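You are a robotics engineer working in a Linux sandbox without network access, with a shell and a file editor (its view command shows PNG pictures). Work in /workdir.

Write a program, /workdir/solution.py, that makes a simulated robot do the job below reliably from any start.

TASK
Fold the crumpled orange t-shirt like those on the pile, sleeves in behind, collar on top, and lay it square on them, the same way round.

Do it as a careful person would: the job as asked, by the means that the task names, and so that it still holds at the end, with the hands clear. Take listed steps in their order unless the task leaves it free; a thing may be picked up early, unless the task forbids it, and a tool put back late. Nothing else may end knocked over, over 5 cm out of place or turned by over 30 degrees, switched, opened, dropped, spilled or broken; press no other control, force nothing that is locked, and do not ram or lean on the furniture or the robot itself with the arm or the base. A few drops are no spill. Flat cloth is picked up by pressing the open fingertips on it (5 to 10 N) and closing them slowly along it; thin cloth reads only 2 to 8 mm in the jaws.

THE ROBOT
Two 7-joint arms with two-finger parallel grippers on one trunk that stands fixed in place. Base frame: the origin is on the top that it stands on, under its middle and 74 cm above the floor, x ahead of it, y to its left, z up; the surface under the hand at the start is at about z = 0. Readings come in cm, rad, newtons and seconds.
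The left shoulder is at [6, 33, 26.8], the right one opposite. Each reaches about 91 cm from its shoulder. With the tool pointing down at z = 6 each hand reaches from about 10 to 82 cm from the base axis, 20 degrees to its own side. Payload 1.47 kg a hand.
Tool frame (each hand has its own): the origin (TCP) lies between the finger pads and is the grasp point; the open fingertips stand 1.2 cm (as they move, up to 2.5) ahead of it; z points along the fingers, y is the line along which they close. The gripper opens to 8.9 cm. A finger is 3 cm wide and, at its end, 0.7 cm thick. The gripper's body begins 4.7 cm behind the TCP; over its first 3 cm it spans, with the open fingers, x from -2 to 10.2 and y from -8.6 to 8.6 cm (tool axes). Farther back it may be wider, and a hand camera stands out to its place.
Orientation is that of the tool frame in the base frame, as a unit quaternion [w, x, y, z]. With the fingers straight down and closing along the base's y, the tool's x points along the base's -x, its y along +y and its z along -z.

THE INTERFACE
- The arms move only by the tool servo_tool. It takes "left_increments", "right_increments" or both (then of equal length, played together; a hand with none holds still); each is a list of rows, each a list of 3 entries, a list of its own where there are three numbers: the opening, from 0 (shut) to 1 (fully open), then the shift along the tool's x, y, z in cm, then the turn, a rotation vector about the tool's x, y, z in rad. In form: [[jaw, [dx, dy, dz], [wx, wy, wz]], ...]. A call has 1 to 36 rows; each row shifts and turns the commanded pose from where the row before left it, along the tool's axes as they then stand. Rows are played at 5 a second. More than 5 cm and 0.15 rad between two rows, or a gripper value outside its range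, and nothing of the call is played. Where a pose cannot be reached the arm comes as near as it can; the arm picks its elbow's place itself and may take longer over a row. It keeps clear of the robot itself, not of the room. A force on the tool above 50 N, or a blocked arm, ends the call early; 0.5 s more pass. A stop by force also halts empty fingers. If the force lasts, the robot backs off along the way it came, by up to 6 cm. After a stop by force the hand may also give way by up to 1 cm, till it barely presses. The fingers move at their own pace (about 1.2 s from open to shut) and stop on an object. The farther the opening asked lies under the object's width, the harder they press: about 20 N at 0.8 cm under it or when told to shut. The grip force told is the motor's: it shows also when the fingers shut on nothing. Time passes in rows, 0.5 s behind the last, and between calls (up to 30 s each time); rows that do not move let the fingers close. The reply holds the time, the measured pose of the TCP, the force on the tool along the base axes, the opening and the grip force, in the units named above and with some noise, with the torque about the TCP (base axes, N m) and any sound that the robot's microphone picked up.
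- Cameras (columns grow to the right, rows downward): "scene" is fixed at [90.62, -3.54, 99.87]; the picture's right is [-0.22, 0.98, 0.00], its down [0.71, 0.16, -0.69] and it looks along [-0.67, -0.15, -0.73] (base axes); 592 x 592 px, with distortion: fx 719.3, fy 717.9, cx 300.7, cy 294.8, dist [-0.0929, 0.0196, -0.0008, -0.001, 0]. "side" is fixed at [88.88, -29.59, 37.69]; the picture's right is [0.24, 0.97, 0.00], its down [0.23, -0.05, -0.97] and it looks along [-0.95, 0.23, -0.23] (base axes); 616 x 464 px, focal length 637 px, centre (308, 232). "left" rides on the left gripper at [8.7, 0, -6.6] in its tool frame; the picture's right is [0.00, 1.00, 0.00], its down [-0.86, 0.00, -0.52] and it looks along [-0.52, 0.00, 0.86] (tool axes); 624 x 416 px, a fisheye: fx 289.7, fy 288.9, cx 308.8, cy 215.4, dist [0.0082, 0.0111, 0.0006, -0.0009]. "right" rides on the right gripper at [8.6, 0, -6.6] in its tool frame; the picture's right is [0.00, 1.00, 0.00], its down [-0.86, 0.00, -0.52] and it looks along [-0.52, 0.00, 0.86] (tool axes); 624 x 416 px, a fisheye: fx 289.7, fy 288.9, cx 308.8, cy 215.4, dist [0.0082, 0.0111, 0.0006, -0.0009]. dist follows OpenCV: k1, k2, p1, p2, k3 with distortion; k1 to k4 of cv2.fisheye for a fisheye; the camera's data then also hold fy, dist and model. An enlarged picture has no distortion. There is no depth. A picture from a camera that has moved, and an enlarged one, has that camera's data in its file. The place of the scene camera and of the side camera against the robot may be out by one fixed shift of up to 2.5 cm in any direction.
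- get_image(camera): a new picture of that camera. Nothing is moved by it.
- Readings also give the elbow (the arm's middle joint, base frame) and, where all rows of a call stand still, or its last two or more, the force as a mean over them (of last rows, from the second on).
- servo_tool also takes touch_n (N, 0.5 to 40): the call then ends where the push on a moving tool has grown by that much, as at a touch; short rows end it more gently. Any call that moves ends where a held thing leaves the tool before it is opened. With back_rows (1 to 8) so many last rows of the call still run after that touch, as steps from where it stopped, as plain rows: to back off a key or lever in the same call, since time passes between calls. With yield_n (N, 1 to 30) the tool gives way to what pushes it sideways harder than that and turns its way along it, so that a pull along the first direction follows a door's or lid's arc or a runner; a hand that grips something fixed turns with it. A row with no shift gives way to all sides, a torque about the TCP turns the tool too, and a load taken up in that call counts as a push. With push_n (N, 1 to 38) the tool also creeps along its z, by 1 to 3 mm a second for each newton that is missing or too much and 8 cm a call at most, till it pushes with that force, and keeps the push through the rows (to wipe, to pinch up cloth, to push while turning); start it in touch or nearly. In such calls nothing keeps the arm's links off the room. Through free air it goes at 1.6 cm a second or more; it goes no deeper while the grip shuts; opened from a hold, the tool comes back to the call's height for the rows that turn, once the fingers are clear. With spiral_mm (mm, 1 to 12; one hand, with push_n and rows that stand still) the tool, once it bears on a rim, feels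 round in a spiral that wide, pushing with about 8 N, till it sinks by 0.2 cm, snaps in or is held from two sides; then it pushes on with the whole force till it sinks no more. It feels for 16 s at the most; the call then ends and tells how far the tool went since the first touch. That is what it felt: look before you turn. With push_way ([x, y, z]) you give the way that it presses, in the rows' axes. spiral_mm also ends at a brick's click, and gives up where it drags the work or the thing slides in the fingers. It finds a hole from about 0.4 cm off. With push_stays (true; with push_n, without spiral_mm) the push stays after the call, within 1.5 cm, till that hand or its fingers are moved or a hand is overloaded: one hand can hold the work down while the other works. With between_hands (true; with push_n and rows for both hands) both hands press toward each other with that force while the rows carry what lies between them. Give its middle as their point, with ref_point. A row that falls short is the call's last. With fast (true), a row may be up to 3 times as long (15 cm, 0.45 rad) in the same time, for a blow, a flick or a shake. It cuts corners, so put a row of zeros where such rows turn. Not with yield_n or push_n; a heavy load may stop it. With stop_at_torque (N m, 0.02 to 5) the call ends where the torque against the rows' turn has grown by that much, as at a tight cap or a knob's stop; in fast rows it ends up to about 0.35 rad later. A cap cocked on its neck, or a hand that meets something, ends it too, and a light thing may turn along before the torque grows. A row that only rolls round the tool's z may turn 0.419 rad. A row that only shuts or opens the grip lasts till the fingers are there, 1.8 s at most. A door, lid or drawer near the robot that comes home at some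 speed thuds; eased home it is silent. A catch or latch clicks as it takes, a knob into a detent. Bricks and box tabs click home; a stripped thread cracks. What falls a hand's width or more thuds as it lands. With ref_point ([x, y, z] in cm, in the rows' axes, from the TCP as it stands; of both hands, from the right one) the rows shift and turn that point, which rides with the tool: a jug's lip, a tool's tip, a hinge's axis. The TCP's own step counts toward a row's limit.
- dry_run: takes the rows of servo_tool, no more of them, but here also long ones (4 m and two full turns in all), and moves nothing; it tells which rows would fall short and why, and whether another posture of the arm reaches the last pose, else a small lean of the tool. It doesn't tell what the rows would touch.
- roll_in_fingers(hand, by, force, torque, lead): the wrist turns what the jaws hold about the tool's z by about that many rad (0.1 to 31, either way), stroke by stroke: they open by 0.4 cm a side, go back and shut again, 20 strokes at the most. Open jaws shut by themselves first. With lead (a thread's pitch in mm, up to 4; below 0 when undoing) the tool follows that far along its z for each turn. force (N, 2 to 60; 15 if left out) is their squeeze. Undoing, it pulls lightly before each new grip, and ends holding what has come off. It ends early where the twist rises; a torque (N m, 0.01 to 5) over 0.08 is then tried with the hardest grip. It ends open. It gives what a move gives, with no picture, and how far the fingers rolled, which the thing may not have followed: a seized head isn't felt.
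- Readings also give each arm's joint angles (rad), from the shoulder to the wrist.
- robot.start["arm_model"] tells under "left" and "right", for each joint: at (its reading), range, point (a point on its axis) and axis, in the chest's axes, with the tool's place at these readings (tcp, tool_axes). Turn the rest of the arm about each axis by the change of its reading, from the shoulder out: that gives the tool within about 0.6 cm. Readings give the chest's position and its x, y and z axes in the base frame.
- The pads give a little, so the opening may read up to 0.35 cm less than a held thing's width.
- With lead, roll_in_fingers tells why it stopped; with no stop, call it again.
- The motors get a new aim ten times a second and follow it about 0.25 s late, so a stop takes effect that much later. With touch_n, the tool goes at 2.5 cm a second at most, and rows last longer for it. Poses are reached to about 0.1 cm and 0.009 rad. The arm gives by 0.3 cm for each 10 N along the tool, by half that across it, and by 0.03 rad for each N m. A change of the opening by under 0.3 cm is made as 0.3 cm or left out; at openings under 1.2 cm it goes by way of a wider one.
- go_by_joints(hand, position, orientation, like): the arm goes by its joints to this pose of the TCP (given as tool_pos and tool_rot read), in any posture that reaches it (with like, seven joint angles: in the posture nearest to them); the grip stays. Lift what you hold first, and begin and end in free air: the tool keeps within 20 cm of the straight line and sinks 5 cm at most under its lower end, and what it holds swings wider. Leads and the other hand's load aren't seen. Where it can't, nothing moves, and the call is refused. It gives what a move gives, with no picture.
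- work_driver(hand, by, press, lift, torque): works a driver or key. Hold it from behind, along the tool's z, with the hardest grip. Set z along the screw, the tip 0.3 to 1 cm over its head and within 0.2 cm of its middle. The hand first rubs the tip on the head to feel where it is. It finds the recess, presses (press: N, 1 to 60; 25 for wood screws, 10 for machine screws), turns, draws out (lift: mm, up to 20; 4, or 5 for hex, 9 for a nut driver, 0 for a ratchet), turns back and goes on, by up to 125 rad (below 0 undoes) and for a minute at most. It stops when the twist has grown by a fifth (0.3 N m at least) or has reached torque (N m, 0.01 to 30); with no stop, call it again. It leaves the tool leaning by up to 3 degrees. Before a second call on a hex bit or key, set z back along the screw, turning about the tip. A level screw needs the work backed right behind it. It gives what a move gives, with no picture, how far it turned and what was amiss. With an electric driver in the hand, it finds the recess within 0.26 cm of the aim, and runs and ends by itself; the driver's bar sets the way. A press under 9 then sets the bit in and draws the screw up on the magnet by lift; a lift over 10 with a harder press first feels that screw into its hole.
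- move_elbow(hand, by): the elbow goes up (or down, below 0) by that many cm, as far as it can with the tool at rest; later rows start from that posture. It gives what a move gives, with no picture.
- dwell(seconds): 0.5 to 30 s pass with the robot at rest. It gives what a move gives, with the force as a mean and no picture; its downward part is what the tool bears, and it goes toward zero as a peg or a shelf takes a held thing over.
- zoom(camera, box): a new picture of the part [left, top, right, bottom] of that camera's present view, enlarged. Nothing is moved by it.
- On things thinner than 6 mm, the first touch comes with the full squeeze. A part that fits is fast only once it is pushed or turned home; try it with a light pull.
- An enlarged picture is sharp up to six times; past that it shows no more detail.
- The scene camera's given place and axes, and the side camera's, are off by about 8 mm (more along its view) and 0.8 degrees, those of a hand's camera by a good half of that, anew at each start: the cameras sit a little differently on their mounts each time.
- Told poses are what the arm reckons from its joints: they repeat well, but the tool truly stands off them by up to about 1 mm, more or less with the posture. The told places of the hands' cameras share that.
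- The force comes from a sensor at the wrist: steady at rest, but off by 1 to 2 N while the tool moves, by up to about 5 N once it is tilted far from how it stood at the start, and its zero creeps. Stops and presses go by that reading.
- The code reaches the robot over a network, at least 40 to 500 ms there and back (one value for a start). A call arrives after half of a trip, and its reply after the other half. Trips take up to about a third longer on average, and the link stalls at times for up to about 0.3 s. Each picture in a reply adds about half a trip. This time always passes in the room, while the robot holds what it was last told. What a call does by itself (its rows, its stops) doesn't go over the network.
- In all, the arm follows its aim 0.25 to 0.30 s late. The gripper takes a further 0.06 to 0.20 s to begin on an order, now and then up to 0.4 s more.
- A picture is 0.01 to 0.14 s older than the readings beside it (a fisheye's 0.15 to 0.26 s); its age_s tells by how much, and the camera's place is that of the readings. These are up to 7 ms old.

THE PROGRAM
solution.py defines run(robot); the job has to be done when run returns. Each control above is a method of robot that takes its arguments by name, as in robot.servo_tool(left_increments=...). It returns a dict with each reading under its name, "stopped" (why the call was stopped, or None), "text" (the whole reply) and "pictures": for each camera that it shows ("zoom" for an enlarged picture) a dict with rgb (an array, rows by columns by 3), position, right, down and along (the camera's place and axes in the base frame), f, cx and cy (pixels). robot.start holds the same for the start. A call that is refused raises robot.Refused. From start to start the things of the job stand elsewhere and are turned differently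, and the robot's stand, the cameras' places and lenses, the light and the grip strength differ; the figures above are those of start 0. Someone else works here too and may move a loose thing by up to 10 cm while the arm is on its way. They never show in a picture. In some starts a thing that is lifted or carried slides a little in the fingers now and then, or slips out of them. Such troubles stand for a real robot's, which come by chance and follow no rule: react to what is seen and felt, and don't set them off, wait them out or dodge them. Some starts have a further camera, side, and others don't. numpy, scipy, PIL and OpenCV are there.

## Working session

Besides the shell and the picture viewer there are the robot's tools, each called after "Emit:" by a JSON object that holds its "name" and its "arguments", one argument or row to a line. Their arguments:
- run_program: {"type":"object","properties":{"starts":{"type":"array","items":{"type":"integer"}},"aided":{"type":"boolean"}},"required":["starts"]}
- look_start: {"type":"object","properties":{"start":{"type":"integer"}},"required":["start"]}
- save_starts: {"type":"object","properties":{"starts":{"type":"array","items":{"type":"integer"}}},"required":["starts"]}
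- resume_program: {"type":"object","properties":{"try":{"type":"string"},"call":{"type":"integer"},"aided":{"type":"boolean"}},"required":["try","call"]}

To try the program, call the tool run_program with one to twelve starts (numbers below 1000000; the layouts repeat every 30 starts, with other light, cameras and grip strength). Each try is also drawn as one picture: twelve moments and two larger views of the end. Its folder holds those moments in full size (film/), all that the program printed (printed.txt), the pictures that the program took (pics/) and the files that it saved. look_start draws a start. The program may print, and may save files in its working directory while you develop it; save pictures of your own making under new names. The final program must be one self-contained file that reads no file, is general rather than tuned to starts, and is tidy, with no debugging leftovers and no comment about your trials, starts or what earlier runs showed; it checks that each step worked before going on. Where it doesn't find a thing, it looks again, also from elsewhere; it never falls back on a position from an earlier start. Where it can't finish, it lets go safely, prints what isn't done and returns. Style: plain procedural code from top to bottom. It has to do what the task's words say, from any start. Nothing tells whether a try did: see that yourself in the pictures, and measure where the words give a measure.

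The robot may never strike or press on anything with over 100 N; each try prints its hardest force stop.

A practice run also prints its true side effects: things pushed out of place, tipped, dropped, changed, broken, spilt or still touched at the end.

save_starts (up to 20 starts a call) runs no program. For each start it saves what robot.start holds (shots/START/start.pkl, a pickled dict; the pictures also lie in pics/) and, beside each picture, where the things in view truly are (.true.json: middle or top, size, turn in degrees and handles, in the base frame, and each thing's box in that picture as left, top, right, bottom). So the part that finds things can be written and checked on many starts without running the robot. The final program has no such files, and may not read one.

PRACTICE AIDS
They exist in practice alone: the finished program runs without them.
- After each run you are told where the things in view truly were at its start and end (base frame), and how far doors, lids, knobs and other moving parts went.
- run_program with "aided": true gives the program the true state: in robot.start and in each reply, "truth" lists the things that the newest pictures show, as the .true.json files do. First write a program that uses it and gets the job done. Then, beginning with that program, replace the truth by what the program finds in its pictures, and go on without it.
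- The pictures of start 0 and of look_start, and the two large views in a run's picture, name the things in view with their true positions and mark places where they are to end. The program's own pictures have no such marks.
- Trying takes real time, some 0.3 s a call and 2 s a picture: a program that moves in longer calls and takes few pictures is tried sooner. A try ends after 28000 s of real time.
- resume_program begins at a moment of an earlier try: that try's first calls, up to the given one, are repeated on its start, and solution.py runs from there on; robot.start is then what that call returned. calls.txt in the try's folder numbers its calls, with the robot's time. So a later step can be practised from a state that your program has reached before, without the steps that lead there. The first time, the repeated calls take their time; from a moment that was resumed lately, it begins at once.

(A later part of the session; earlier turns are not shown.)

```bash
cd /workdir; cat dev/p4_steps.py; cat dev/x1.py
```

```text
def begin(robot):
    """Notes the robot's state and turns the hands toward the table, well back from anything ahead."""
    W.update(robot=robot, now=robot.start, walls=[-18, 200], things=np.array([[200, 0, 0, 1.0]]), held=[], turns=0)
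    W["jaw"] = {hand: min(1.0, robot.start[hand + "_finger_gap"] / FULL_OPENING) for hand in HANDS}
    learn_arms(robot.start)
    move({"left": changed(pose_of("left"), xy=(36, 16), z=33, jaw=1),
          "right": changed(pose_of("right"), xy=(36, min(-22, pose_of("right")[1])), z=33, jaw=1)}, step=9, fast=True)
    move({hand: changed(pose_of(hand), yaw=LOOK[hand][3]) for hand in HANDS}, step=14, turn=24, fast=True)


def note_pile(pile):
    """Keeps the pile in mind, as an obstacle and as a bound of the room for folding."""
    W["pile"] = pile
    W["things"] = np.array([np.r_[pile["middle"] + a * pile["along"] + b * normal(pile["along"]), 0, pile["top"]]
                            for a in (-8, 0, 8) for b in (-7, 0, 7)])
    side = pile["middle"][1] - np.sign(pile["middle"][1]) * (max(FOLDED) / 2 + 0.3)
    W["span"] = (-28.0, min(28.0, side)) if side > 0 else (max(-28.0, side), 28.0)


def survey():
    """Finds the end of the table and the pile. False if there is no pile to be seen."""
    views = look()
    W["end"], W["board"] = find_table_end(views)
    W["walls"] = [-200, W["end"]] if W["board"] else [-18, 200]
    log("end", W["end"], W["board"])  #DEV
    cloth = np.any([orange(view) & seen for view, seen in views], 0) & (PLACES[..., 0] < W["end"] - 1)
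    places = sorted((PLACES[part].mean(0) for part in blobs(cloth, 40)), key=lambda place: -abs(place[1]))
    for place in places + [np.array(spot, float) for spot in ((30, 38), (30, -38), (5, -58), (5, 58))]:
        pile = look_at_pile(place)
        if pile and np.linalg.norm(pile["middle"] - place) > 9:
            pile = look_at_pile(pile["middle"])
        if pile:
            note_pile(dict(pile, **pile["rough"]))
            return True
        go_look()
    return False


def shift_into_span(a, b):
    """The shift along y that brings a stretch from a to b into the room for folding, as far as it fits."""
    under, over = max(W["span"][0] - min(a, b), 0), max(max(a, b) - W["span"][1], 0)
    return -over if W["pile"]["middle"][1] > 0 and over else under or -over


def hanging_line():
    """How far ahead the shirt is hung before it is laid toward the robot."""
    return min(W["end"] - 4, 58) if W["board"] else min(W["end"] + 6, 58)


def on_table(place):
    return place[0] < W["end"] - (3.0 if W["board"] else 1.5)


def lift_station(grip, turn):
    """Takes the cloth off the table, toward the middle of the room."""
    return [*(grip["end"] + 4 * unit(np.array([36, grip["end"][1]]) - grip["end"])), 13, 0.1 * turn, 0, 0]


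def turn_to_y(left, right):
    """The turn that brings the line between two grips parallel to the robot's front."""
    return (90 - bearing(left - right) + 180) % 360 - 180


def draw_out(cloth, corners):
    """Lifts the shirt by one corner so that it hangs free, and lays it out lengthwise."""
    ranked = sorted(corners, key=lambda c: 25 * c[2] - np.linalg.norm(c[0] - cloth["middle"]))
    spots = [(tip + 3.2 * inward, inward) for tip, inward, _ in ranked[:4]] + [(cloth["middle"], np.array([1.0, 0]))]
    x, low, high = min(W["end"] - 15, 38), W["span"][0] - 6, W["span"][1] - 3
    for place, inward in spots:
        tries = []
        for hand in sorted(HANDS, key=lambda each: abs(np.linalg.norm(place - foot(each)) - 36)):
            start, end = (low, high) if hand == "right" else (high, low + 6)
            for way in (inward, normal(inward), unit(inward + normal(inward)), unit(inward - normal(inward))):
                grip = grip_round(place, way, 5)
                tries.append(({hand: grip}, {hand: [lift_station(grip, 0), [x, start, 56, 0, 0, 0],
                                                    [x - 1, 0.45 * start + 0.55 * end, 28, 0, 0, 0],
                                                    [x - 2, end, 2, 0, 0, 0]]}))
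        chosen = best_plan(plan(*each) for each in tries)
        if chosen:
            if pinch(chosen):
                carry(chosen, 0)
            W["held"] = [pose_of(hand)[:2] for hand in chosen["hands"]]
            let_go(chosen["hands"])
            return True
    return False


def stretch():
    """Draws the hands apart until the cloth between them is taut. Gives their distance along y."""
    width = pose_of("left")[1] - pose_of("right")[1]
    step = np.array([0, (54 - width) / 2, 0, 0, 0, 0, 0])
    move({hand: pose_of(hand) + SIDE[hand] * step for hand in HANDS}, step=0.5, touch_n=2.5)
    log("stretched", pose_of("left")[1] - pose_of("right")[1], truth_now())  #DEV
    return pose_of("left")[1] - pose_of("right")[1]


def plain_lay(width, turn):
    """Stations that lay cloth down, from where it hangs between level hands toward the robot."""
    top, end, shift = hanging_line(), 17.0, shift_into_span(-width / 2 - 3, width / 2 + 3)
    return {hand: [[top, y, 47, turn, -20, 0], [top - 0.5 * (top - end), y, 27, turn, 0, 0], [end, y, 2, turn, 15, 0]]
            for hand, y in ((hand, shift + SIDE[hand] * width / 2) for hand in HANDS)}


def lay_plainly(width):
    """Lays down what hangs between the hands, and lets go of it."""
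    options = {hand: [(station_poses(hand, stations, pose_of(hand)[3]), leeway(*[LEANING] * len(stations)), 0)]
               for hand, stations in plain_lay(width - 1.2, 0).items()}
    chosen = choose(options)
    log("  plan lay %.1f" % chosen["room"], chosen["explain"])  #DEV
    move(chosen["routes"])
    W["held"] = [pose_of(hand)[:2] for hand in HANDS]
    let_go(HANDS)


def hang_by_corners(corners):
    """Hangs the shirt by two far corners, pulls it taut and lays it down. False if no pair can be taken."""
    pairs = []
    for i, (a, a_inward, a_share) in enumerate(corners):
        for b, b_inward, b_share in corners[:i]:
            again = sum(any(np.linalg.norm(tip - old) < 8 for old in W["held"]) for tip in (a, b))
            worth = np.linalg.norm(a - b) - 40 * (a_share + b_share) - 30 * (again == 2)
            if np.linalg.norm(a - b) > 20:
                pairs.append((worth, a + 3 * a_inward, b + 3 * b_inward))
    for _, a, b in sorted(pairs, key=lambda pair: -pair[0])[:5]:
        plans = []
        for left, right in ((a, b), (b, a)):
            turn, way = turn_to_y(left, right), normal(unit(left - right))
            if abs(turn) < 125:
                grips = {"left": grip_round(left, way, 5), "right": grip_round(right, way, 5)}
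                lay = plain_lay(np.linalg.norm(a - b) - 3, turn)
                plans.append(plan(grips, with_lift(grips, lay, turn)))
        chosen = best_plan(plans)
        if chosen:
            if pinch(chosen) and carry(chosen, 0, 3):
                lay_plainly(np.linalg.norm(a - b) if W["slipped"] else stretch())
            else:
                let_go(HANDS)
            return True
    return False


def with_lift(grips, stations, turn):
    """Puts the way up, on which the hands turn about their common middle, before a list of stations."""
    ends = np.array([grips[hand]["end"] for hand in HANDS])
    tops = np.array([stations[hand][0][:3] for hand in HANDS])
    lifted = {hand: [] for hand in HANDS}
    for share, turned, height in ((0.12, 0.08, 0.25), (0.55, 0.55, 0.65)):
        middle = ends.mean(0) + share * (tops.mean(0)[:2] - ends.mean(0))
        reach = (1 - turned) * np.linalg.norm(ends[0] - ends[1]) + turned * (tops[0, 1] - tops[1, 1])
        arm = 0.48 * reach * heading(bearing(ends[0] - ends[1]) + turned * turn)
        for k, hand in enumerate(HANDS):
            lifted[hand].append([*(middle + SIDE[hand] * arm), height * tops[k, 2], turned * turn, 0, 0])
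    return {hand: lifted[hand] + stations[hand] for hand in HANDS}


def side_grips(cloth, side):
    """Pinches at the sleeve's tip and at the hem's corner of a side that lies open, or None."""
    across, along, outline = side["across"], side["along"], cloth["outline"]
    tips = []
    for point, way in ((SLEEVE_TIP, unit(across + 0.3 * along)), (HEM_CORNER, unit(across - along))):
        near = outline[np.linalg.norm(outline - on_shirt(side, point), axis=1) < 5]
        if not len(near):
            return None
        tips.append(near[np.argmax(near @ way)])
    inside = [tips[0] - 4 * across - 0.8 * along, tips[1] - 3 * across + 1.9 * along]
    if min(value_at(cloth["depth"], np.array(inside))) < 0.3:
        return None
    edges = [place + min(edge_along(cloth["depth"], place, across), 5) * across for place in inside]
    if not all(on_table(edge - across) for edge in edges):
        return None
    return [grip_at(edges[0], -across, P["sleeve"]), grip_at(edges[1], -across, P["hem"])]


def fold_stations(line, reach, y, turn):
    """Stations that bring an edge, which lies `reach` short of a fold line across x, over to the other side."""
    return [[line - 0.1 * reach, y, 1.2 + 0.8 * reach, turn, P["lean"], 0],
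            [line + 0.65 * reach, y, 1.2 + 0.5 * reach, turn, P["lean"], 0],
            [line + reach - P["bend"], y, P["drop"], turn, P["lean"], 0]]


def side_lay(sleeve_hand, turn):
    """Stations that lay the shirt down from one side toward the robot and fold that side over. And their cost."""
    sign, top = SIDE[sleeve_hand], hanging_line()
    middle = min(top - 1, W["end"] - 1.5, 54) - SLEEVE_TIP[0]
    shift = shift_into_span(-17.6 * sign, 27.6 * sign)
    outs = SLEEVE_TIP[0] - 0.5 - P["margin"] - P["sleeve"], HEM_CORNER[0] - P["margin"] - P["hem"]
    gap, line = outs[0] - outs[1], middle - FOLDED[0] / 2
    sleeve_y, hem_y = shift + 15.8 * sign, shift - 15.8 * sign
    near = middle - outs[0] + P["slack"], middle - outs[1] + 0.7
    sleeve = [[top, sleeve_y, 51, turn, -20, 0], [0.45 * top + 0.55 * near[0], sleeve_y, 31, turn, 0, 0],
              [near[0], sleeve_y, 9, turn, 30, 0]]
    hem = [[top, hem_y, 51 - gap, turn, -20, 0], [sleeve[1][0] + 0.4 * gap, hem_y, 31 - 0.9 * gap, turn, 0, 0],
           [near[1], hem_y, 3.5, turn, 30, 0]]
    other = HANDS[sleeve_hand == "left"]
    return {sleeve_hand: sleeve + fold_stations(line, outs[0] - FOLDED[0] / 2, sleeve_y, turn),
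            other: hem + fold_stations(line, outs[1] - FOLDED[0] / 2, hem_y, turn)}, 0.1 * abs(shift)


def hang_by_side(cloth, side):
    """Hangs the shirt by an open side, lays it flat and folds that side in. False if the side can't be taken."""
    both = side_grips(cloth, side)
    if both is None:
        return False
    plans = []
    for sleeve_hand, hem_hand in (HANDS, HANDS[::-1]):
        turn = turn_to_y(SIDE[sleeve_hand] * side["along"], 0)
        if abs(turn) < 125:
            grips = {sleeve_hand: both[0], hem_hand: both[1]}
            lay, cost = side_lay(sleeve_hand, turn)
            plans.append(plan(grips, with_lift(grips, lay, turn), cost))
    chosen = best_plan(plans)
    if chosen is None:
        return False
    if pinch(chosen) and carry(chosen, 0, 3):
        width = stretch() if side["cost"] > 0.6 and not W["slipped"] else 33
        if not 30 < width < 39:
            lay_plainly(width)
            return True
        log("hanging", truth_now())  #DEV
        if carry(chosen, 2, 5):
            log("near", truth_now())  #DEV
            carry(chosen, 5, step=3)
    W["held"] = []
    let_go(HANDS, (P["wipe"], 0))
    return True


def near_fold(cloth, side):
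    """Where the first fold runs, across the shirt at hem and collar, if the shirt is ready for the second; or None."""
    alongs = np.arange(3.0, 40.0, 2)
    across = np.array([-edge_along(cloth["depth"], on_shirt(side, (0, v)), -side["across"]) for v in alongs])
    line = np.polyfit(alongs, across, 1)
    ends, bent = np.polyval(line, [0, NECK[1]]), np.abs(np.polyval(line, alongs) - across).max()
    lengths = [edge_along(cloth["depth"], on_shirt(side, (u, 20)), sign * side["along"])
               for u in (-7, 0, 7) for sign in (-1, 1)]
    wanted = np.array([20, NECK[1] - 20.5, 20, NECK[1] - 22, 20, NECK[1] - 20.5])
    log("near fold", ends.round(1), round(bent, 1), (lengths - wanted).round(1), across.round(1).tolist())  #DEV
    flat = side["cost"] < P["flat"] and np.abs(lengths - wanted).max() < 2.5 * P["lax"]
    straight = bent < 1.3 * P["lax"] and np.abs(ends + FOLDED[0] / 2).max() < 2.8 * P["lax"]
    return ends if flat and straight and cloth["print"] < 6 else None


def fold_over(grips, line, way):
    """Stations that take each grip in an arc over a fold line, given by a place on it and the way across it."""
    stations = {}
    for hand, grip in grips.items():
        reach = (line - grip["end"]) @ way
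        arc = [(0.25, 0.55), (0.9, 0.8), (1.6, 0.55)]
        stations[hand] = [[*(grip["end"] + ahead * reach * way), 1.2 + up * reach, 0, *(ahead / 2 * P["lean"] * way)]
                          for ahead, up in arc]
        stations[hand].append([*(grip["end"] + (2 * reach - P["bend"]) * way), P["drop"], 0, *(P["lean"] * way)])
    return stations


def fold(first, second, line, way):
    """Folds the cloth over a line with a hand on each of two grips. False if the hands can't get there."""
    plans = []
    for hands in (HANDS, HANDS[::-1]):
        grips = dict(zip(hands, (first, second)))
        plans.append(plan(grips, fold_over(grips, line, way)))
    chosen = best_plan(plans)
    if chosen is None:
        return False
    if pinch(chosen):
        carry(chosen, 0, step=3)
    let_go(HANDS, P["wipe"] * way)
    return True


def fold_second_side(cloth, side, ends):
    both = side_grips(cloth, side)
    width = np.clip(-2 * ends[1], FOLDED[0] - 0.8, FOLDED[0] + 1)
    a, b = on_shirt(side, (ends[0] + width - 1.2, 0)), on_shirt(side, (ends[1] + width, NECK[1]))
    way = normal(unit(b - a))
    return both is not None and fold(*both, a, -np.sign(way @ side["across"]) * way)


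def fold_in_half(cloth, strip):
    along, across = strip["along"], normal(strip["along"])
    inside = strip["middle"] - (strip["length"] / 2 - 4) * along
    grips = []
    for sign in (1, -1):
        place = inside + sign * (edge_along(cloth["depth"], inside, sign * across) - 2.0) * across
        grips.append(grip_at(place - edge_along(cloth["depth"], place, -along) * along, along, P["half"], 0.3))
    return fold(*grips, strip["middle"] + (strip["length"] / 2 - FOLDED[1]) * along, along)


def put_on_pile(cloth, packet):
    """Lifts the folded shirt by its fold and lays it on the pile, collar half up. False if it can't be taken."""
    pile, along = W["pile"], packet["along"]
    edge = packet["middle"] - edge_along(cloth["depth"], packet["middle"], -along) * along
    grip = grip_at(edge, along, P["packet"], 0.6)
    free = packet["length"] - P["margin"] - P["packet"]
    collar, back = pile["middle"] + packet["length"] / 2 * pile["along"], -pile["along"]
    plans = []
    for hand in HANDS:
        least = (bearing(back) - bearing(along) + 180) % 360 - 180
        for turn in (least, least - 360 * np.sign(least)):
            high = pile["top"] + free + 5
            hang = grip["end"] + 0.75 * free * along
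            via = np.array([34, (hang[1] + collar[1]) / 2])
            stations = [[*(grip["end"] + 0.2 * free * along), 0.55 * free, 0, 0, 0], [*hang, high, 0, 0, 0],
                        [*via, high, 0.6 * turn, 0, 0], [*(collar - P["over"] * back), high, turn, *(10 * back)]]
            stations += [[*(collar + ahead * free * back), pile["top"] + 3.5 + up * free, turn, *(lean * back)]
                         for ahead, up, lean in ((0.15, 0.8, 20), (0.6, 0.4, 35), (0.99, 0, P["lay lean"]))]
            plans.append(plan({hand: grip}, {hand: stations}))
    chosen = best_plan(plans)
    if chosen is None:
        return False
    if pinch(chosen) and carry(chosen, 0, 4, step=4):
        W["now"] = W["robot"].dwell(seconds=0.6)
        log("over pile", truth_now())  #DEV
        if carry(chosen, 4, step=2.5):
            move({hand: raised(pose_of(hand), -3) for hand in chosen["hands"]}, step=0.4, touch_n=2)
    let_go(chosen["hands"], P["wipe"] * back)
    return True


def fits(box, width, length):
    return abs(box["width"] - width) < 2.2 * P["lax"] and abs(box["length"] - length) < 2.2 * P["lax"] and box["fill"] > 0.85


def run(robot):
    dev_setup(robot)  #DEV
    begin(robot)
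    if not survey():
        print("Not done: the pile of folded shirts was not found.")
        return
    stage, along = "open", None
    for _ in range(P["steps"]):
        views = look()
        cloth = find_cloth(views)
        if cloth is None:
            continue
        box, side = box_of(cloth["mask"], along), match_sides(cloth)[0]
        dev_look(views, cloth, side, box, stage)  #DEV
        if stage == "halved" and fits(box, *FOLDED):
            pile = look_at_pile(W["pile"]["middle"])
            if pile:
                note_pile(pile)
            go_look()
            put_on_pile(cloth, box)
            go_look()
            look_at_pile(W["pile"]["middle"])
            go_look()
            return
        if stage == "sides" and fits(box, FOLDED[0], NECK[1]) and fold_in_half(cloth, box):
            stage = "halved"
            continue
        if stage != "open":  #DEV
            return  #DEV
        stage, ends = "open", near_fold(cloth, side)
        if ends is not None and fold_second_side(cloth, side, ends):
            stage, along = "sides", side["along"]
            continue
        if side["cost"] < 1.25 and hang_by_side(cloth, side):
            continue
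        corners = [corner for corner in find_corners(cloth) if on_table(corner[0] + 2 * corner[1])]
        if box["length"] < 34 or not hang_by_corners(corners):
            draw_out(cloth, corners)
    go_look()


def lay_stations(stations):
    options = {hand: [(station_poses(hand, stations[hand], pose_of(hand)[3]), leeway(*[LEANING] * len(stations[hand])), 0)]
               for hand in HANDS}
    chosen = choose(options)
    log("  plan lay %.1f" % chosen["room"], chosen["explain"], chosen["routes"]["left"].round().tolist(), chosen["routes"]["right"].round().tolist())
    return chosen


def hem_grips(cloth, a, b):
    along = normal(unit(a - b))
    along = along * np.sign((cloth["middle"] - a) @ along)
    grips = []
    for corner, out in ((a, unit(a - b)), (b, unit(b - a))):
        inside = corner + 4 * along - 4 * out
        place = inside + (edge_along(cloth["depth"], inside, out) - 1.9) * out
        grips.append(grip_at(place - edge_along(cloth["depth"], place, -along) * along, along, P["hem"]))
    return grips


def run(robot):
    import pickle, base64
    W.update(pickle.loads(base64.b64decode(STATE)))
    W.update(robot=robot, now=robot.start)
    views = [top_view(take_picture(hand), 0.5) for hand in HANDS]
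    cloth = find_cloth(views)
    corners = [c[0] for c in find_corners(cloth)]
    a, b = (min(corners, key=lambda c: np.linalg.norm(c - t)) for t in ([36.5, 15.3], [39.8, -17.2]))
    grips = dict(zip(HANDS, hem_grips(cloth, a, b)))
    log(grips)
    turn = turn_to_y(a, b)
    chosen = best_plan([plan(grips, with_lift(grips, {h: [[55, -4 + 14 * SIDE[h], 50, turn, -15, 0]] for h in HANDS}, turn))])
    if pinch(chosen) and carry(chosen, 0):
        width = stretch()
        take_picture("scene")
        y = {h: -3 + (width - 0.6) / 2 * SIDE[h] for h in HANDS}
        lay = lay_stations({h: [[55, y[h] - 1, 43, 0, -15, 0], [33, y[h], 22, 0, 0, 0], [12, y[h], 2, 0, -10, 0]] for h in HANDS})
        move({h: lay["routes"][h][:2] for h in HANDS}, step=4)
        log("half", truth_now())
        move({h: lay["routes"][h][2:] for h in HANDS}, step=3)
        log("down", truth_now())
        let_go(HANDS, (-2.5, 0))
    views = look()
    cloth = find_cloth(views)
    dev_look(views, cloth, match_sides(cloth)[0], box_of(cloth["mask"]), "x")
```

```bash
cd /workdir; ls runs; ls runs/008*; ls runs/008*/*; cat runs/008*/calls.txt | tail -25; cat runs/008*/log.txt | cut -c1-260; cat /tmp/h.py; cat dev/synth.py dev/fake.py dev/state.py dev/data.py dev/replay.py
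```

```text
003_start0
004_start0
004_start27
004_start28
004_start3
005_start12
006_start0
006_start10
006_start19
006_start2
006_start20
006_start21
006_start23
006_start27
006_start3
006_start6
006_start7
006_start8
007_start0
007_start12
007_start13
007_start14
007_start20
007_start23
007_start27
007_start3
007_start4
007_start5
007_start6
007_start7
008_start27
calls.txt
film
film.png
log.txt
pics
printed.txt
solution.py
v01_x.png
runs/008_start27/calls.txt
runs/008_start27/film.png
runs/008_start27/log.txt
runs/008_start27/printed.txt
runs/008_start27/solution.py
runs/008_start27/v01_x.png

runs/008_start27/film:
00_0s.png
01_12s.png
02_30s.png
03_43s.png
04_55s.png
05_72s.png
06_89s.png
07_105s.png
08_118s.png
09_130s.png
10_138s.png
11_152s.png

runs/008_start27/pics:
066_right.json
066_right.png
068_left.json
068_left.png
069_right.json
069_right.png
078_scene.json
078_scene.png
079_scene.json
079_scene.png
081_scene.json
081_scene.png
083_scene.json
083_scene.png
089_left.json
089_left.png
090_right.json
090_right.png
45 105.2 s servo_tool
46 108.5 s servo_tool
47 110.1 s go_by_joints
48 110.6 s get_image
49 111.3 s get_image
50 112.0 s get_image
51 112.7 s get_image
52 117.9 s servo_tool
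53 120.2 s servo_tool
54 121.8 s servo_tool
55 123.9 s servo_tool
56 127.5 s servo_tool
57 129.7 s servo_tool
58 130.2 s get_image
59 130.9 s get_image
60 134.2 s servo_tool
61 134.7 s get_image
62 137.8 s servo_tool
63 138.3 s get_image
64 141.9 s servo_tool
65 146.3 s servo_tool
66 147.8 s go_by_joints
67 150.0 s go_by_joints
68 150.5 s get_image
69 151.2 s get_image
[111.3  822] {'left': {'start': array([35.92411462, 12.78194542]), 'end': array([34.23419765, 12.59706541]), 'way': array([-0.99406881, -0.10875294]), 'opening': 3.4, 'height': 0.0}, 'right': {'start': array([ 38.99959992, -16.24939731]), 'end': array([ 37.309
[111.3  822]   plan ['left', 'right'] room 4.9 cost 0.0 it0 bend 0.0  tilts [0, 0]
[117.9  829]     l [35.8, 12.7, 9.9, 96.3, -0.1, 0.4] g3.45 F[0.1, 0.0, 0.3] r [38.8, -16.3, 9.8, 96.1, 0.1, -0.1] g3.36 F[0.1, 0.5, 0.4]
[120.2  840]     l [35.8, 12.8, 0.9, 96.2, 0.3, -0.3] g3.45 F[0.1, 0.1, 0.1] r [39.0, -16.2, 0.8, 96.2, 0.1, -0.1] g3.36 F[-0.1, 0.4, 0.2]
[121.8  852]     l [36.0, 12.9, 0.3, 96.2, 0.2, -0.2] g3.48 F[-0.7, 0.9, 7.5] r [39.2, -16.1, 0.3, 96.2, 0.1, -0.2] g3.36 F[-0.8, -0.3, 6.1]
[123.9  873]     l [34.5, 12.6, 0.3, 96.3, -0.1, -0.1] g0.64 F[1.4, 0.3, 5.8] r [37.6, -16.3, 0.3, 96.2, -0.6, 0.1] g0.43 F[0.9, 0.6, 6.7]
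[127.5  913]     l [55.1, 9.9, 49.5, 89.8, -19.4, 4.8] g0.61 F[0.1, 0.6, -0.7] r [55.3, -18.1, 49.5, 90.0, -19.4, -0.2] g0.43 F[0.5, 0.6, -0.3]
[129.7  932]     l [54.9, 11.9, 49.5, 89.8, -19.6, 5.0] g0.52 F[0.1, -1.4, -0.2] r [55.2, -20.0, 49.6, 90.1, -19.5, -0.3] g0.43 F[0.1, 2.6, -0.2]
[129.7  932]     !! stopped in row 6 (left hand): the force on the tool changed by as much as was asked; the commanded pose now lies on the row's line, as far along as th
[129.7  936] stretched 31.959444568559043 {'own_corners': [[55.0, 13.3, 49.2], [55.7, -20.5, 49.3], [51.4, -24.0, 15.2], [61.0, 17.1, 16.7]], 'neck': [55.2, 0.7, 8.6], 'top_z': 51.4, 'lies_open': 0.1, 'centre': [54.9, -2.6, 29.6]}
[129.7  943]   plan lay 2.6 it2 bend 2.4  [[55.0, 12.0, 43.0, 90.0, -15.0, -1.0, 0.0], [33.0, 13.0, 22.0, 90.0, -2.0, -3.0, 0.0], [12.0, 13.0, 2.0, 90.0, -0.0, -13.0, 0.0]] [[55.0, -20.0, 43.0, 90.0, -15.0, -0.0, 0.0], [33.0, -19.0, 22.0, 90.0, 0.0, 12.0, 0.0]
[134.2  975]     l [33.0, 12.7, 21.9, 89.9, -2.1, -2.9] g0.52 F[0.1, -1.4, 0.0] r [33.0, -18.8, 21.9, 89.9, -0.3, 12.0] g0.43 F[-0.2, 1.5, 0.0]
[134.2  981] half {'own_corners': [[33.1, 14.1, 21.8], [33.4, -19.3, 21.6], [45.9, -23.4, 0.1], [46.3, 20.6, 0.1]], 'neck': [51.4, 0.5, -7.4], 'top_z': 24.0, 'lies_open': 0.44, 'centre': [41.1, -1.9, 6.5]}
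[137.8 1015]     l [12.1, 12.6, 2.2, 89.8, -0.3, -12.1] g0.52 F[0.5, -1.1, 0.1] r [11.9, -18.8, 2.2, 90.3, 20.0, 7.9] g0.41 F[0.4, 0.8, 0.3]
[137.8 1021] down {'own_corners': [[12.0, 14.1, 2.2], [12.2, -19.2, 1.8], [41.6, -26.0, 0.1], [43.5, 21.4, 0.1]], 'neck': [51.0, 0.0, 0.2], 'top_z': 4.3, 'lies_open': 0.8, 'centre': [30.1, -2.0, 0.6]}
[141.9 1044]     l [9.0, 12.6, 7.6, 89.8, -0.4, -11.9] g4.03 F[0.3, -0.1, 0.3] r [8.8, -18.8, 7.6, 90.2, 20.2, 7.5] g4.00 F[0.3, 0.3, 0.1]
[141.9 1044]     !! stopped in row 7 (right hand): the arm was blocked (upper arm on something outside); the commanded pose is now the measured one
[141.9 1044]   back 3.0 it2 bend 1.4 
[146.3 1049]     l [35.9, 14.9, 43.6, 0.0, 15.5, -0.1] g8.87 F[-0.1, -0.5, 0.4] r [36.0, -15.0, 43.5, 359.9, 15.9, -0.2] g8.87 F[-0.1, 0.4, 0.1]
[150.0 1059] LOOK 1 x area 1494 print 107 cost 0.90 [2.5 0.6 1.5 0.5 0.3 0.6] {'middle': [30.5, -2.75], 'along': [0.0, 1.0], 'width': 42.75, 'length': 47.75, 'fill': 0.73} {'own_corners': [[12.0, 13.8, 0.7], [11.6, -18.3, 1.6], [41.6, -26.0, 0.1], [43.5, 21.4,
import sys,pickle,numpy as np
sys.path.insert(0,'/workdir/dev'); import off
G=off.lib(); W=G['W']; globals().update({k:G[k] for k in('unit','normal','value_at','find_corners','edge_along')})
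rows=[]
for o in pickle.load(open('/workdir/dev/data.pkl','rb')):
    c=o['cloth']; c['depth']=c['depth'].astype(np.float32); W['end']=o['end']; ks=find_corners(c)
    lab=lambda p:'+'.join(n for n,t in zip(['H0','H1','S1','S0'],o['true']) if np.linalg.norm(t[:2]-p)<4.5) or '-'
    for i,(a,ai,sa) in enumerate(ks):
        for b,bi,sb in ks[:i]:
            L=np.linalg.norm(a-b)
            if not 22<L<38: continue
            n=normal(unit(a-b)); n=n*np.sign((c['middle']-a)@n)
            dev=value_at(c['depth'],np.linspace(a,b,20))
            sq=[value_at(c['depth'],p+np.arange(2,11)[:,None]*n).mean() for p in(a,b)]
            deep=np.max((c['outline']-a)@n)
            if c["area"]>780 and np.abs(dev).mean()<1.8: rows.append((np.abs(dev).mean()+0.4*np.abs(sq).sum()+abs(L-33)/6,o['name'],lab(a),lab(b),L,np.abs(dev).mean(),*sq,sa,sb,deep,c['area']))
for r in sorted(rows)[:48]: print('%.2f %-9s %-6s %-6s L%.1f dev%.1f sq %.1f %.1f sh %.2f %.2f deep %.0f a%d'%r)
import sys,os,time,numpy as np,cv2
sys.path.insert(0,'/workdir/dev'); import fake
os.makedirs('/tmp/f',exist_ok=True); os.chdir('/tmp/f')
LAY={'A32':(0,50.8,False,(30.7,32.1)),'A42':(13,50.8,False,(30.7,42.1)),'B53':(5,53.7,True,(4.3,-52.1)),'B58':(4,58.3,True,(9.3,-52.1)),'B63':(6,63.6,True,(14.3,-57.1)),'B63b':(19,63.6,True,(14.3,-52.1))}
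def setup(name,quiet=False):
    G=fake.load(); W=G['W']; sid,end,board,pile=LAY[name]
    G['log']=(lambda *a: print('     ',*a) if (str(a[0]).startswith(('  plan','  back','  pile')) and not quiet) else None); G["keep"]=lambda *a:None; W["kept"]=0; G['truth_now']=lambda:''
    r=fake.Fake(G,sid); G['begin'](r); W['end']=end; W['board']=board; W['walls']=[-200,end] if board else [-18,200]
    G['note_pile']({'middle':np.array(pile),'along':np.array([1.,0])*(1 if board else -1),'width':21.5,'length':24.4,'top':4.1})
    G['go_look'](); return G,W,r
def cloth(G,poly):
    v=np.ones(G['MAP_SHAPE']+(3,),np.float32)
    cv2.fillPoly(v,[np.round((np.array(poly)-G['MAP_FROM'])/G['CELL'])[:,::-1].astype(np.int32)],(1,.48,.25))
    return G['find_cloth']([(v,np.ones(G['MAP_SHAPE'],bool))]*2)
def shirt(G,origin,across,along,near=-10.7):
    H=[tuple(p) for p in G['SIDE_OUTLINE'][1:]]
    pts=H+[(0,43.3),(-5.9,45.2)]+([(near,43),(near,0)] if near else [(-u,v) for u,v in H[::-1][1:]])
    return np.array(origin)+np.array(pts)@np.array([across,along],float)
if __name__=='__main__':
  for name in sys.argv[2:] or LAY:
    for sg in (1,-1):
        G,W,r=setup(name); print(name,'sign',sg)
        xc=min(G['hanging_line']()-1,W['end']-1.5,54)-25.5; y0=G['shift_into_span'](-17.6*sg,27.6*sg)-17.6*sg
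        c=cloth(G,shirt(G,(xc,y0),(1,0),(0,sg))); s=G['match_sides'](c)[0]; what=sys.argv[1]
        def t(label,f):
            t0=time.time(); a=W['now']['time']; r.worst=0; ok=f(); G['go_look'](); print('  ',label,ok,'cpu %.1f sim %.1f miss %.1f'%(time.time()-t0,W['now']['time']-a,r.worst))
        if 's' in what: t('side',lambda:G['hang_by_side'](c,s))
        if 'f' in what: t('far',lambda:G['fold_second_side'](c,s,G['near_fold'](c,s)))
        rect=lambda a,b:[(xc-10.5,y0+sg*a),(xc+10.5,y0+sg*a),(xc+10.5,y0+sg*b),(xc-10.5,y0+sg*b)]
        c=cloth(G,rect(0,45.2))
        if 'h' in what: t('half',lambda:G['fold_in_half'](c,G['box_of'](c['mask'],np.array([0,sg]))))
        c=cloth(G,rect(21,45.2))
        if 'p' in what: t('pile',lambda:G['put_on_pile'](c,G['box_of'](c['mask'],np.array([0,sg]))))
        if 'l' in what and sg==1: t('look',lambda:G['look_at_pile'](W['pile']['middle']))
"""Kinematic stand-in for the robot, to shake out errors before a real try."""
import pickle, sys, json, os, numpy as np
from scipy.spatial.transform import Rotation as Rot
class Fake:
    class Refused(Exception): pass
    def __init__(s,G,sid):
        s.G=G; s.start=pickle.load(open(f'/workdir/shots/{sid}/start.pkl','rb'))
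        s.start['truth']=json.load(open(f'/workdir/shots/{sid}/pics/000_scene.true.json'))['things']; s.now=dict(s.start); s.pics=None
    def servo_tool(s,**k):
        G=s.G; n=dict(s.now)
        if 'touch_n' in k:
            k={a:(b[:2] if a.endswith('ments') else b) for a,b in k.items()}
        for h in G['HANDS']:
            rows=k.get(h+'_increments')
            if not rows: continue
            assert len(rows)<=36
            p=np.array(n[h+'_tool_pos'],float); r=Rot.from_quat(np.roll(n[h+'_tool_rot'],-1)); path=[]
            for j,d,w in rows:
                f=3 if k.get('fast') else 1
                assert np.linalg.norm(d)<=5*f and np.linalg.norm(w)<=0.15*f+1e-9 and 0<=j<=1,(d,w,j)
                p=p+r.apply(d); r=r*Rot.from_rotvec(w)
                up=r.apply([0,0,-1]); lean=up[:2]/max(np.hypot(*up[:2]),1e-9)*np.degrees(np.arccos(np.clip(up[2],-1,1)))
                a=Rot.from_rotvec(np.radians([lean[1],-lean[0],0])).apply(r.apply([0,1,0]))
                path.append(np.r_[p+r.apply([0,0,2.45]),np.degrees(np.arctan2(-a[0],a[1])),lean,j])
            q,miss=G['follow'](h,np.array(n[h+'_joint angles']),np.array(path)[None])
            s.worst=max(getattr(s,'worst',0),miss.max()); n[h+'_joint angles']=q[0,-1].tolist(); n[h+'_tool_pos']=p.tolist(); n[h+'_tool_rot']=np.roll(r.as_quat(),1).tolist(); n[h+'_finger_gap']=max(0.35,8.88*j); T=len(rows)*0.2+0.7
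        n['time']+=T; n['text']=''; n['stopped']='touch' if 'touch_n' in k else None; s.now=n; return n
    def go_by_joints(s,hand,position,orientation,like):
        G=s.G; n=dict(s.now); q,_=G['follow'](hand,np.array(like,float),np.tile(G['LOOK'][hand],(1,4,1))); n[hand+'_joint angles']=q[0,-1].tolist(); n[hand+'_tool_pos']=position; n[hand+'_tool_rot']=orientation; s.now=n; return n
    def dwell(s,seconds): return s.now
    def get_image(s,camera):
        return dict(s.now,pictures=s.pics or s.start['pictures'],truth=s.start['truth'])
def load(path='/workdir/solution.py'):
    G={}; exec(compile(open(path).read(),path,'exec'),G); return G
import sys,pickle,base64,numpy as np
sys.path.insert(0,'/workdir/dev'); import fake
G=fake.load(); W=G['W']; st=pickle.load(open('/workdir/shots/27/start.pkl','rb'))
G['learn_arms'](st); W.update(end=51.0,board=False,walls=[-18,200],jaw={'left':1.0,'right':1.0},held=[])
G['note_pile']({'middle':np.array([30.87,32.01]),'along':np.array([-0.9994,-0.034]),'width':21.3,'length':23.6,'top':3.0})
open('/workdir/dev/variants.py','w').write("STATE = %r\n"%base64.b64encode(pickle.dumps(W,protocol=2)))
"""Labelled silhouettes from LOOK pictures: data.py RUN... -> dev/data.pkl"""
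import sys,glob,re,ast,pickle,os,numpy as np
sys.path.insert(0,'/workdir/dev'); import off
G=off.lib(); W=G['W']; out=pickle.load(open('/workdir/dev/data.pkl','rb')) if os.path.exists('/workdir/dev/data.pkl') else []
for run in sys.argv[1:]:
  out=[o for o in out if not o['name'].startswith(run)]
  for d in sorted(glob.glob(f'/workdir/runs/{run}_*'),key=lambda d:int(d.split('start')[-1])):
    sid=int(d.split('start')[-1]); W['pile']=off.pile(G,sid)
    looks=[l for l in open(d+'/log.txt') if ' LOOK ' in l]; ps=off.pairs(d)
    W['end'],W['board']=G['find_table_end']([G['top_view'](p,0.5) for p in ps[0][1:]])
    last=None
    for l,(n,a,b) in zip(looks,ps[1:] if len(ps)==len(looks)+1 else print(d,len(ps),len(looks)) or ps[-len(looks):]):
        views=[G['top_view'](p,0.5) for p in (a,b)]; c=G['find_cloth'](views)
        m=re.search(r"\{'own_corners.*\}",l); t=np.array(ast.literal_eval(m.group(0))['own_corners']) if m else np.zeros((4,3))
        if last is not None and np.abs(t-last).max()<0.5 and m: continue
        last=t; c['depth']=c['depth'].astype(np.float16)
        out.append(dict(name='%s/%d/%s'%(run,sid,l.split('LOOK')[1].split()[0]),cloth=c,true=t,end=W['end'],board=W['board'],im=off.draw(G,views,None,[])))
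pickle.dump(out,open('/workdir/dev/data.pkl','wb')); print(len(out))
"""Runs the choice of step on LOOK pictures of earlier tries, with the stand-in robot."""
import sys,glob,numpy as np,time
sys.path.insert(0,'/workdir/dev'); import off,synth
for d in sorted(glob.glob(f'/workdir/runs/{sys.argv[1]}*')):
    sid=int(d.split('start')[-1].split('_')[0]); name='B53' if sid%30 in(5,12) else 'B58' if sid%30 in (4,11,17,22) else 'B63' if sid%30 in (6,9,18,19,20,25) else 'A42' if sid%30 in (13,14,15,16,24,26,29) else 'A32'
    for n,a,b in off.pairs(d):
        G,W,r=synth.setup(name,quiet=len(sys.argv)<3); G['P']['steps']=1
        if n<9 and name[0]=='A':
            p=G['measure_pile']([a,b],np.array([30,32])); print('pile',p and {k:np.round(v,2).tolist() for k,v in p.items() if k!='rough'})
        G['take_picture']=lambda h:{'left':a,'right':b}[h]; G['begin']=lambda r:None; G['survey']=lambda:True
        used=[]
        for f in ('draw_out','hang_by_corners','hang_by_side','fold_second_side'):
            def wrap(f,g):
                def w(*x):
                    t=time.time(); o=g(*x); used.append('%s:%s %.1fs'%(f,o,time.time()-t)); return o
                return w
            G[f]=wrap(f,G[f])
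        G['run'](r); print(sid,n,used)
```

View /workdir/runs/008_start27/film.png

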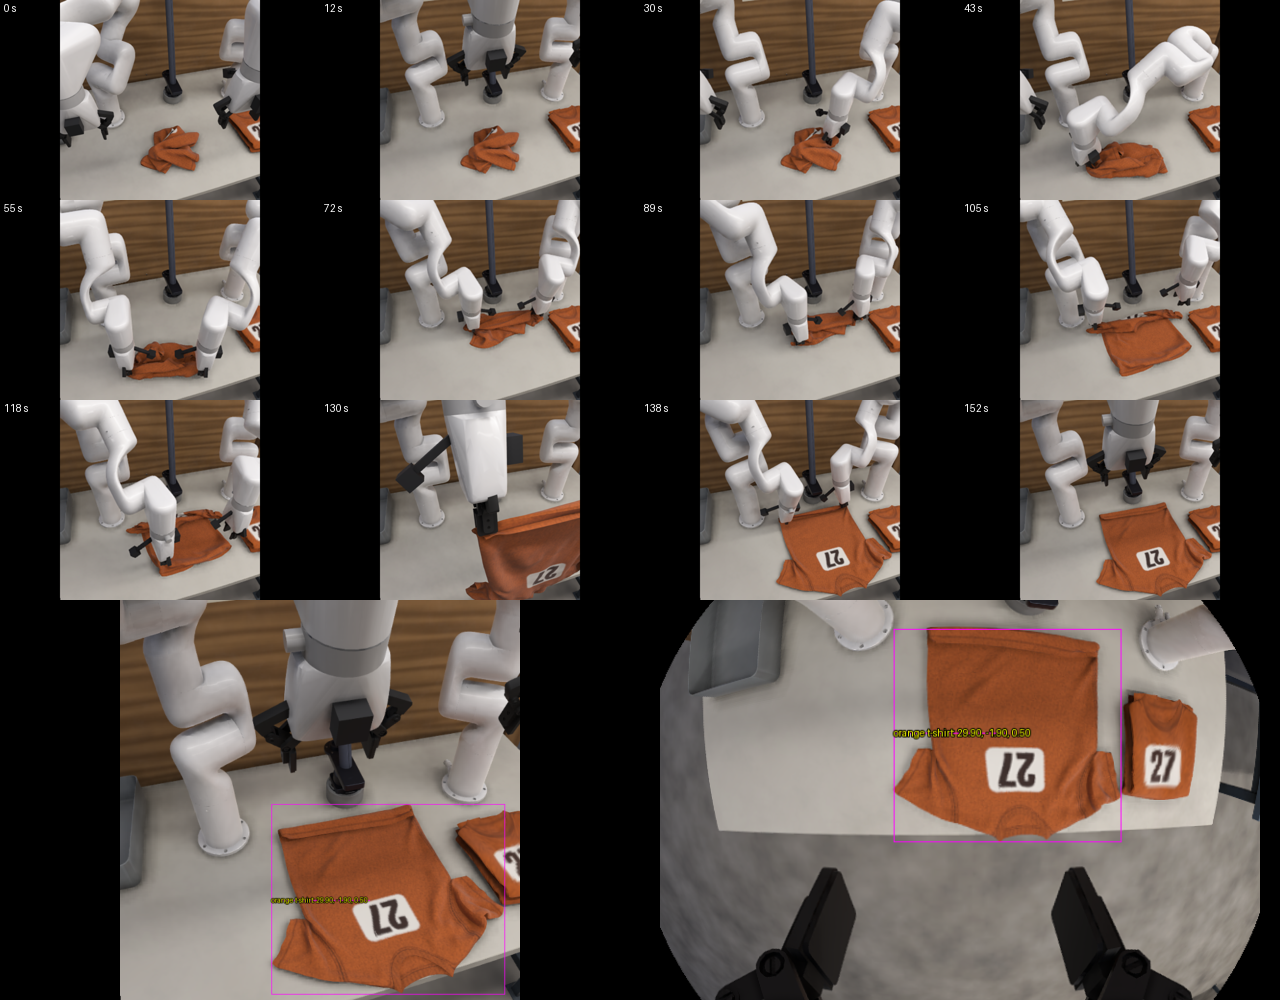

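```bash
cd /workdir; cat dev/rows.py dev/off.py dev/sum.py; python3 dev/rows.py 007 0.62; python3 -c "
import cv2; print(cv2.imread('dev/a.png').shape)"
```

```text
"""One row of kept pictures per try: rows.py RUN scale [starts...]"""
import sys,glob,cv2,numpy as np
run=sys.argv[1]; sc=float(sys.argv[2]); only=[int(a) for a in sys.argv[3:]]; rows=[]
num=lambda d:int(d.split('start')[-1].split('_')[0])
for d in sorted(glob.glob(f'/workdir/runs/{run}_*'),key=num):
    if only and num(d) not in only: continue
    fs=sorted(glob.glob(d+'/v*.png')); fs=[f for i,f in enumerate(fs) if not(i==0 and 'pile' in f)]
    ims=[]
    for f in fs:
        im=cv2.imread(f); im=cv2.copyMakeBorder(im,0,250-im.shape[0],0,290-im.shape[1],0)
        im=cv2.resize(im,None,fx=sc,fy=sc,interpolation=cv2.INTER_AREA); cv2.putText(im,'%d %s'%(num(d),f.split('/')[-1][1:-4]),(2,11),0,0.42,(255,0,0),1); ims.append(im)
    n=int(2000/(290*sc))
    rows+=[np.hstack(ims[i:i+n]) for i in range(0,len(ims),n)]
w=max(r.shape[1] for r in rows)
cv2.imwrite('/workdir/dev/a.png',np.vstack([cv2.copyMakeBorder(r,0,0,0,w-r.shape[1],0) for r in rows]))
"""Offline look at the LOOK pictures of earlier tries."""
import sys,glob,json,cv2,numpy as np,time,os
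sys.path.insert(0,'/workdir/dev')
from cam import load
def lib(*parts):
    G={}
    for p in parts or ('p1_motion','p2_view'): exec(compile(open(f'/workdir/dev/{p}.py').read(),p,'exec'),G)
    return G
def pairs(d):
    out=[]
    for f in sorted(glob.glob(d+'/pics/*_left.png'))[1:]:
        n=int(os.path.basename(f).split('_')[0]); g=([x for x in (f'{d}/pics/{n+k:03d}_right.png' for k in (1,2)) if os.path.exists(x)]+[''])[0]
        if g:
            a,b=load(f),load(g)
            if abs(a['position'][1]+b['position'][1])<3 and abs(a['position'][2]-b['position'][2])<2 and a['position'][2]>40: out.append((n,a,b))
    return out
def pile(G,sid):
    t=json.load(open('/workdir/dev/piles.json'))[str(sid%30)] or [9,-55,-89]
    return {'middle':np.array(t[:2]),'along':np.array([-1.,0])*np.sign(t[1]),'width':21.5,'length':24.4,'top':4.1}
def draw(G,views,cloth,sides,corners=(),text=''):
    im=np.clip(np.minimum(views[0][0],9)*0.5+views[1][0]*0.5,0,1.3)*190
    im=np.ascontiguousarray(im.astype(np.uint8)[:,:,::-1])
    px=lambda p:tuple(int(round(v)) for v in ((np.asarray(p)-G['MAP_FROM'])/G['CELL'])[::-1])
    if cloth:
        for p in cloth['outline'][::2]: im[px(p)[1],px(p)[0]]=(0,255,255)
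    for s,c in zip(sides[:1],((255,0,0),(0,160,0))):
        for p in s['places']: cv2.circle(im,px(p),1,c,-1)
    for t,i,_ in corners: cv2.line(im,px(t),px(t+3*i),(0,255,0),1)
    im=im[100:350,165:455].copy()
    for i,l in enumerate(text.split('\n')): cv2.putText(im,l,(3,12+13*i),0,0.42,(200,0,0),1)
    return im
def sheet(ims,cols=6):
    while len(ims)%cols: ims.append(ims[0]*0)
    cv2.imwrite('/workdir/dev/a.png',np.vstack([np.hstack(ims[i:i+cols]) for i in range(0,len(ims),cols)]))
if __name__=='__main__':
    G=lib(); W=G['W']; ims=[]
    for d in sorted(glob.glob(f'/workdir/runs/{sys.argv[1]}*'),key=lambda d:int(d.split('start')[-1].split('_')[0])):
        sid=int(d.split('start')[-1].split('_')[0]); W['pile']=pile(G,sid)
        for i,(n,a,b) in enumerate(pairs(d)):
            t0=time.time(); views=[G['top_view'](p,0.5) for p in (a,b)]
            if i==0:
                W['end'],W['board']=G['find_table_end'](views); print(sid,W['end'],W['board']); continue
            c=G['find_cloth'](views); s=G['match_sides'](c); k=G['find_corners'](c)
            ims.append(draw(G,views,c,s,k,'%d/%d a%d p%d c%.2f\n%s'%(sid,n,c['area'],c['print'],s[0]['cost'],s[0]['misses'].round(1))))
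    print(time.time()-t0); sheet(ims)
import sys,re,glob,ast,numpy as np
run=sys.argv[1]; starts=sys.argv[2:]
def tr(l):
    m=re.search(r"\{'own_corners.*\}",l)
    if not m: return ""
    t=ast.literal_eval(m.group(0))
    return " ".join("%s(%d,%d,%d)"%(n,*np.round(c)) for n,c in zip(["H0","H1","S1","S0"],t['own_corners']))+" N(%d,%d,%d)"%tuple(np.round(t['neck']))
for d in sorted(glob.glob('runs/%s_start*'%run),key=lambda s:int(s.split('start')[1])):
    s=d.split('start')[1]
    if starts and s not in starts: continue
    print("==",s)
    for l in open(d+'/log.txt'):
        if 'LOOK' in l:
            m=re.search(r"LOOK (\d+) (\w+) area (\d+) print (\d+) cost ([\d.]+)",l)
            print(" L%s %s a%s p%s c%s"%m.groups(),tr(l))
        elif 'stretched' in l:
            print("     w%.1f"%float(l.split('stretched')[1].split()[0]),tr(l))
        elif '] hanging' in l or "] near {" in l or 'over pile' in l:
            print("    ",l[13:20],tr(l))
        elif '!!' in l and 'touch' not in l: print("    ",l[:130].rstrip())
(1860, 1440, 3)
```

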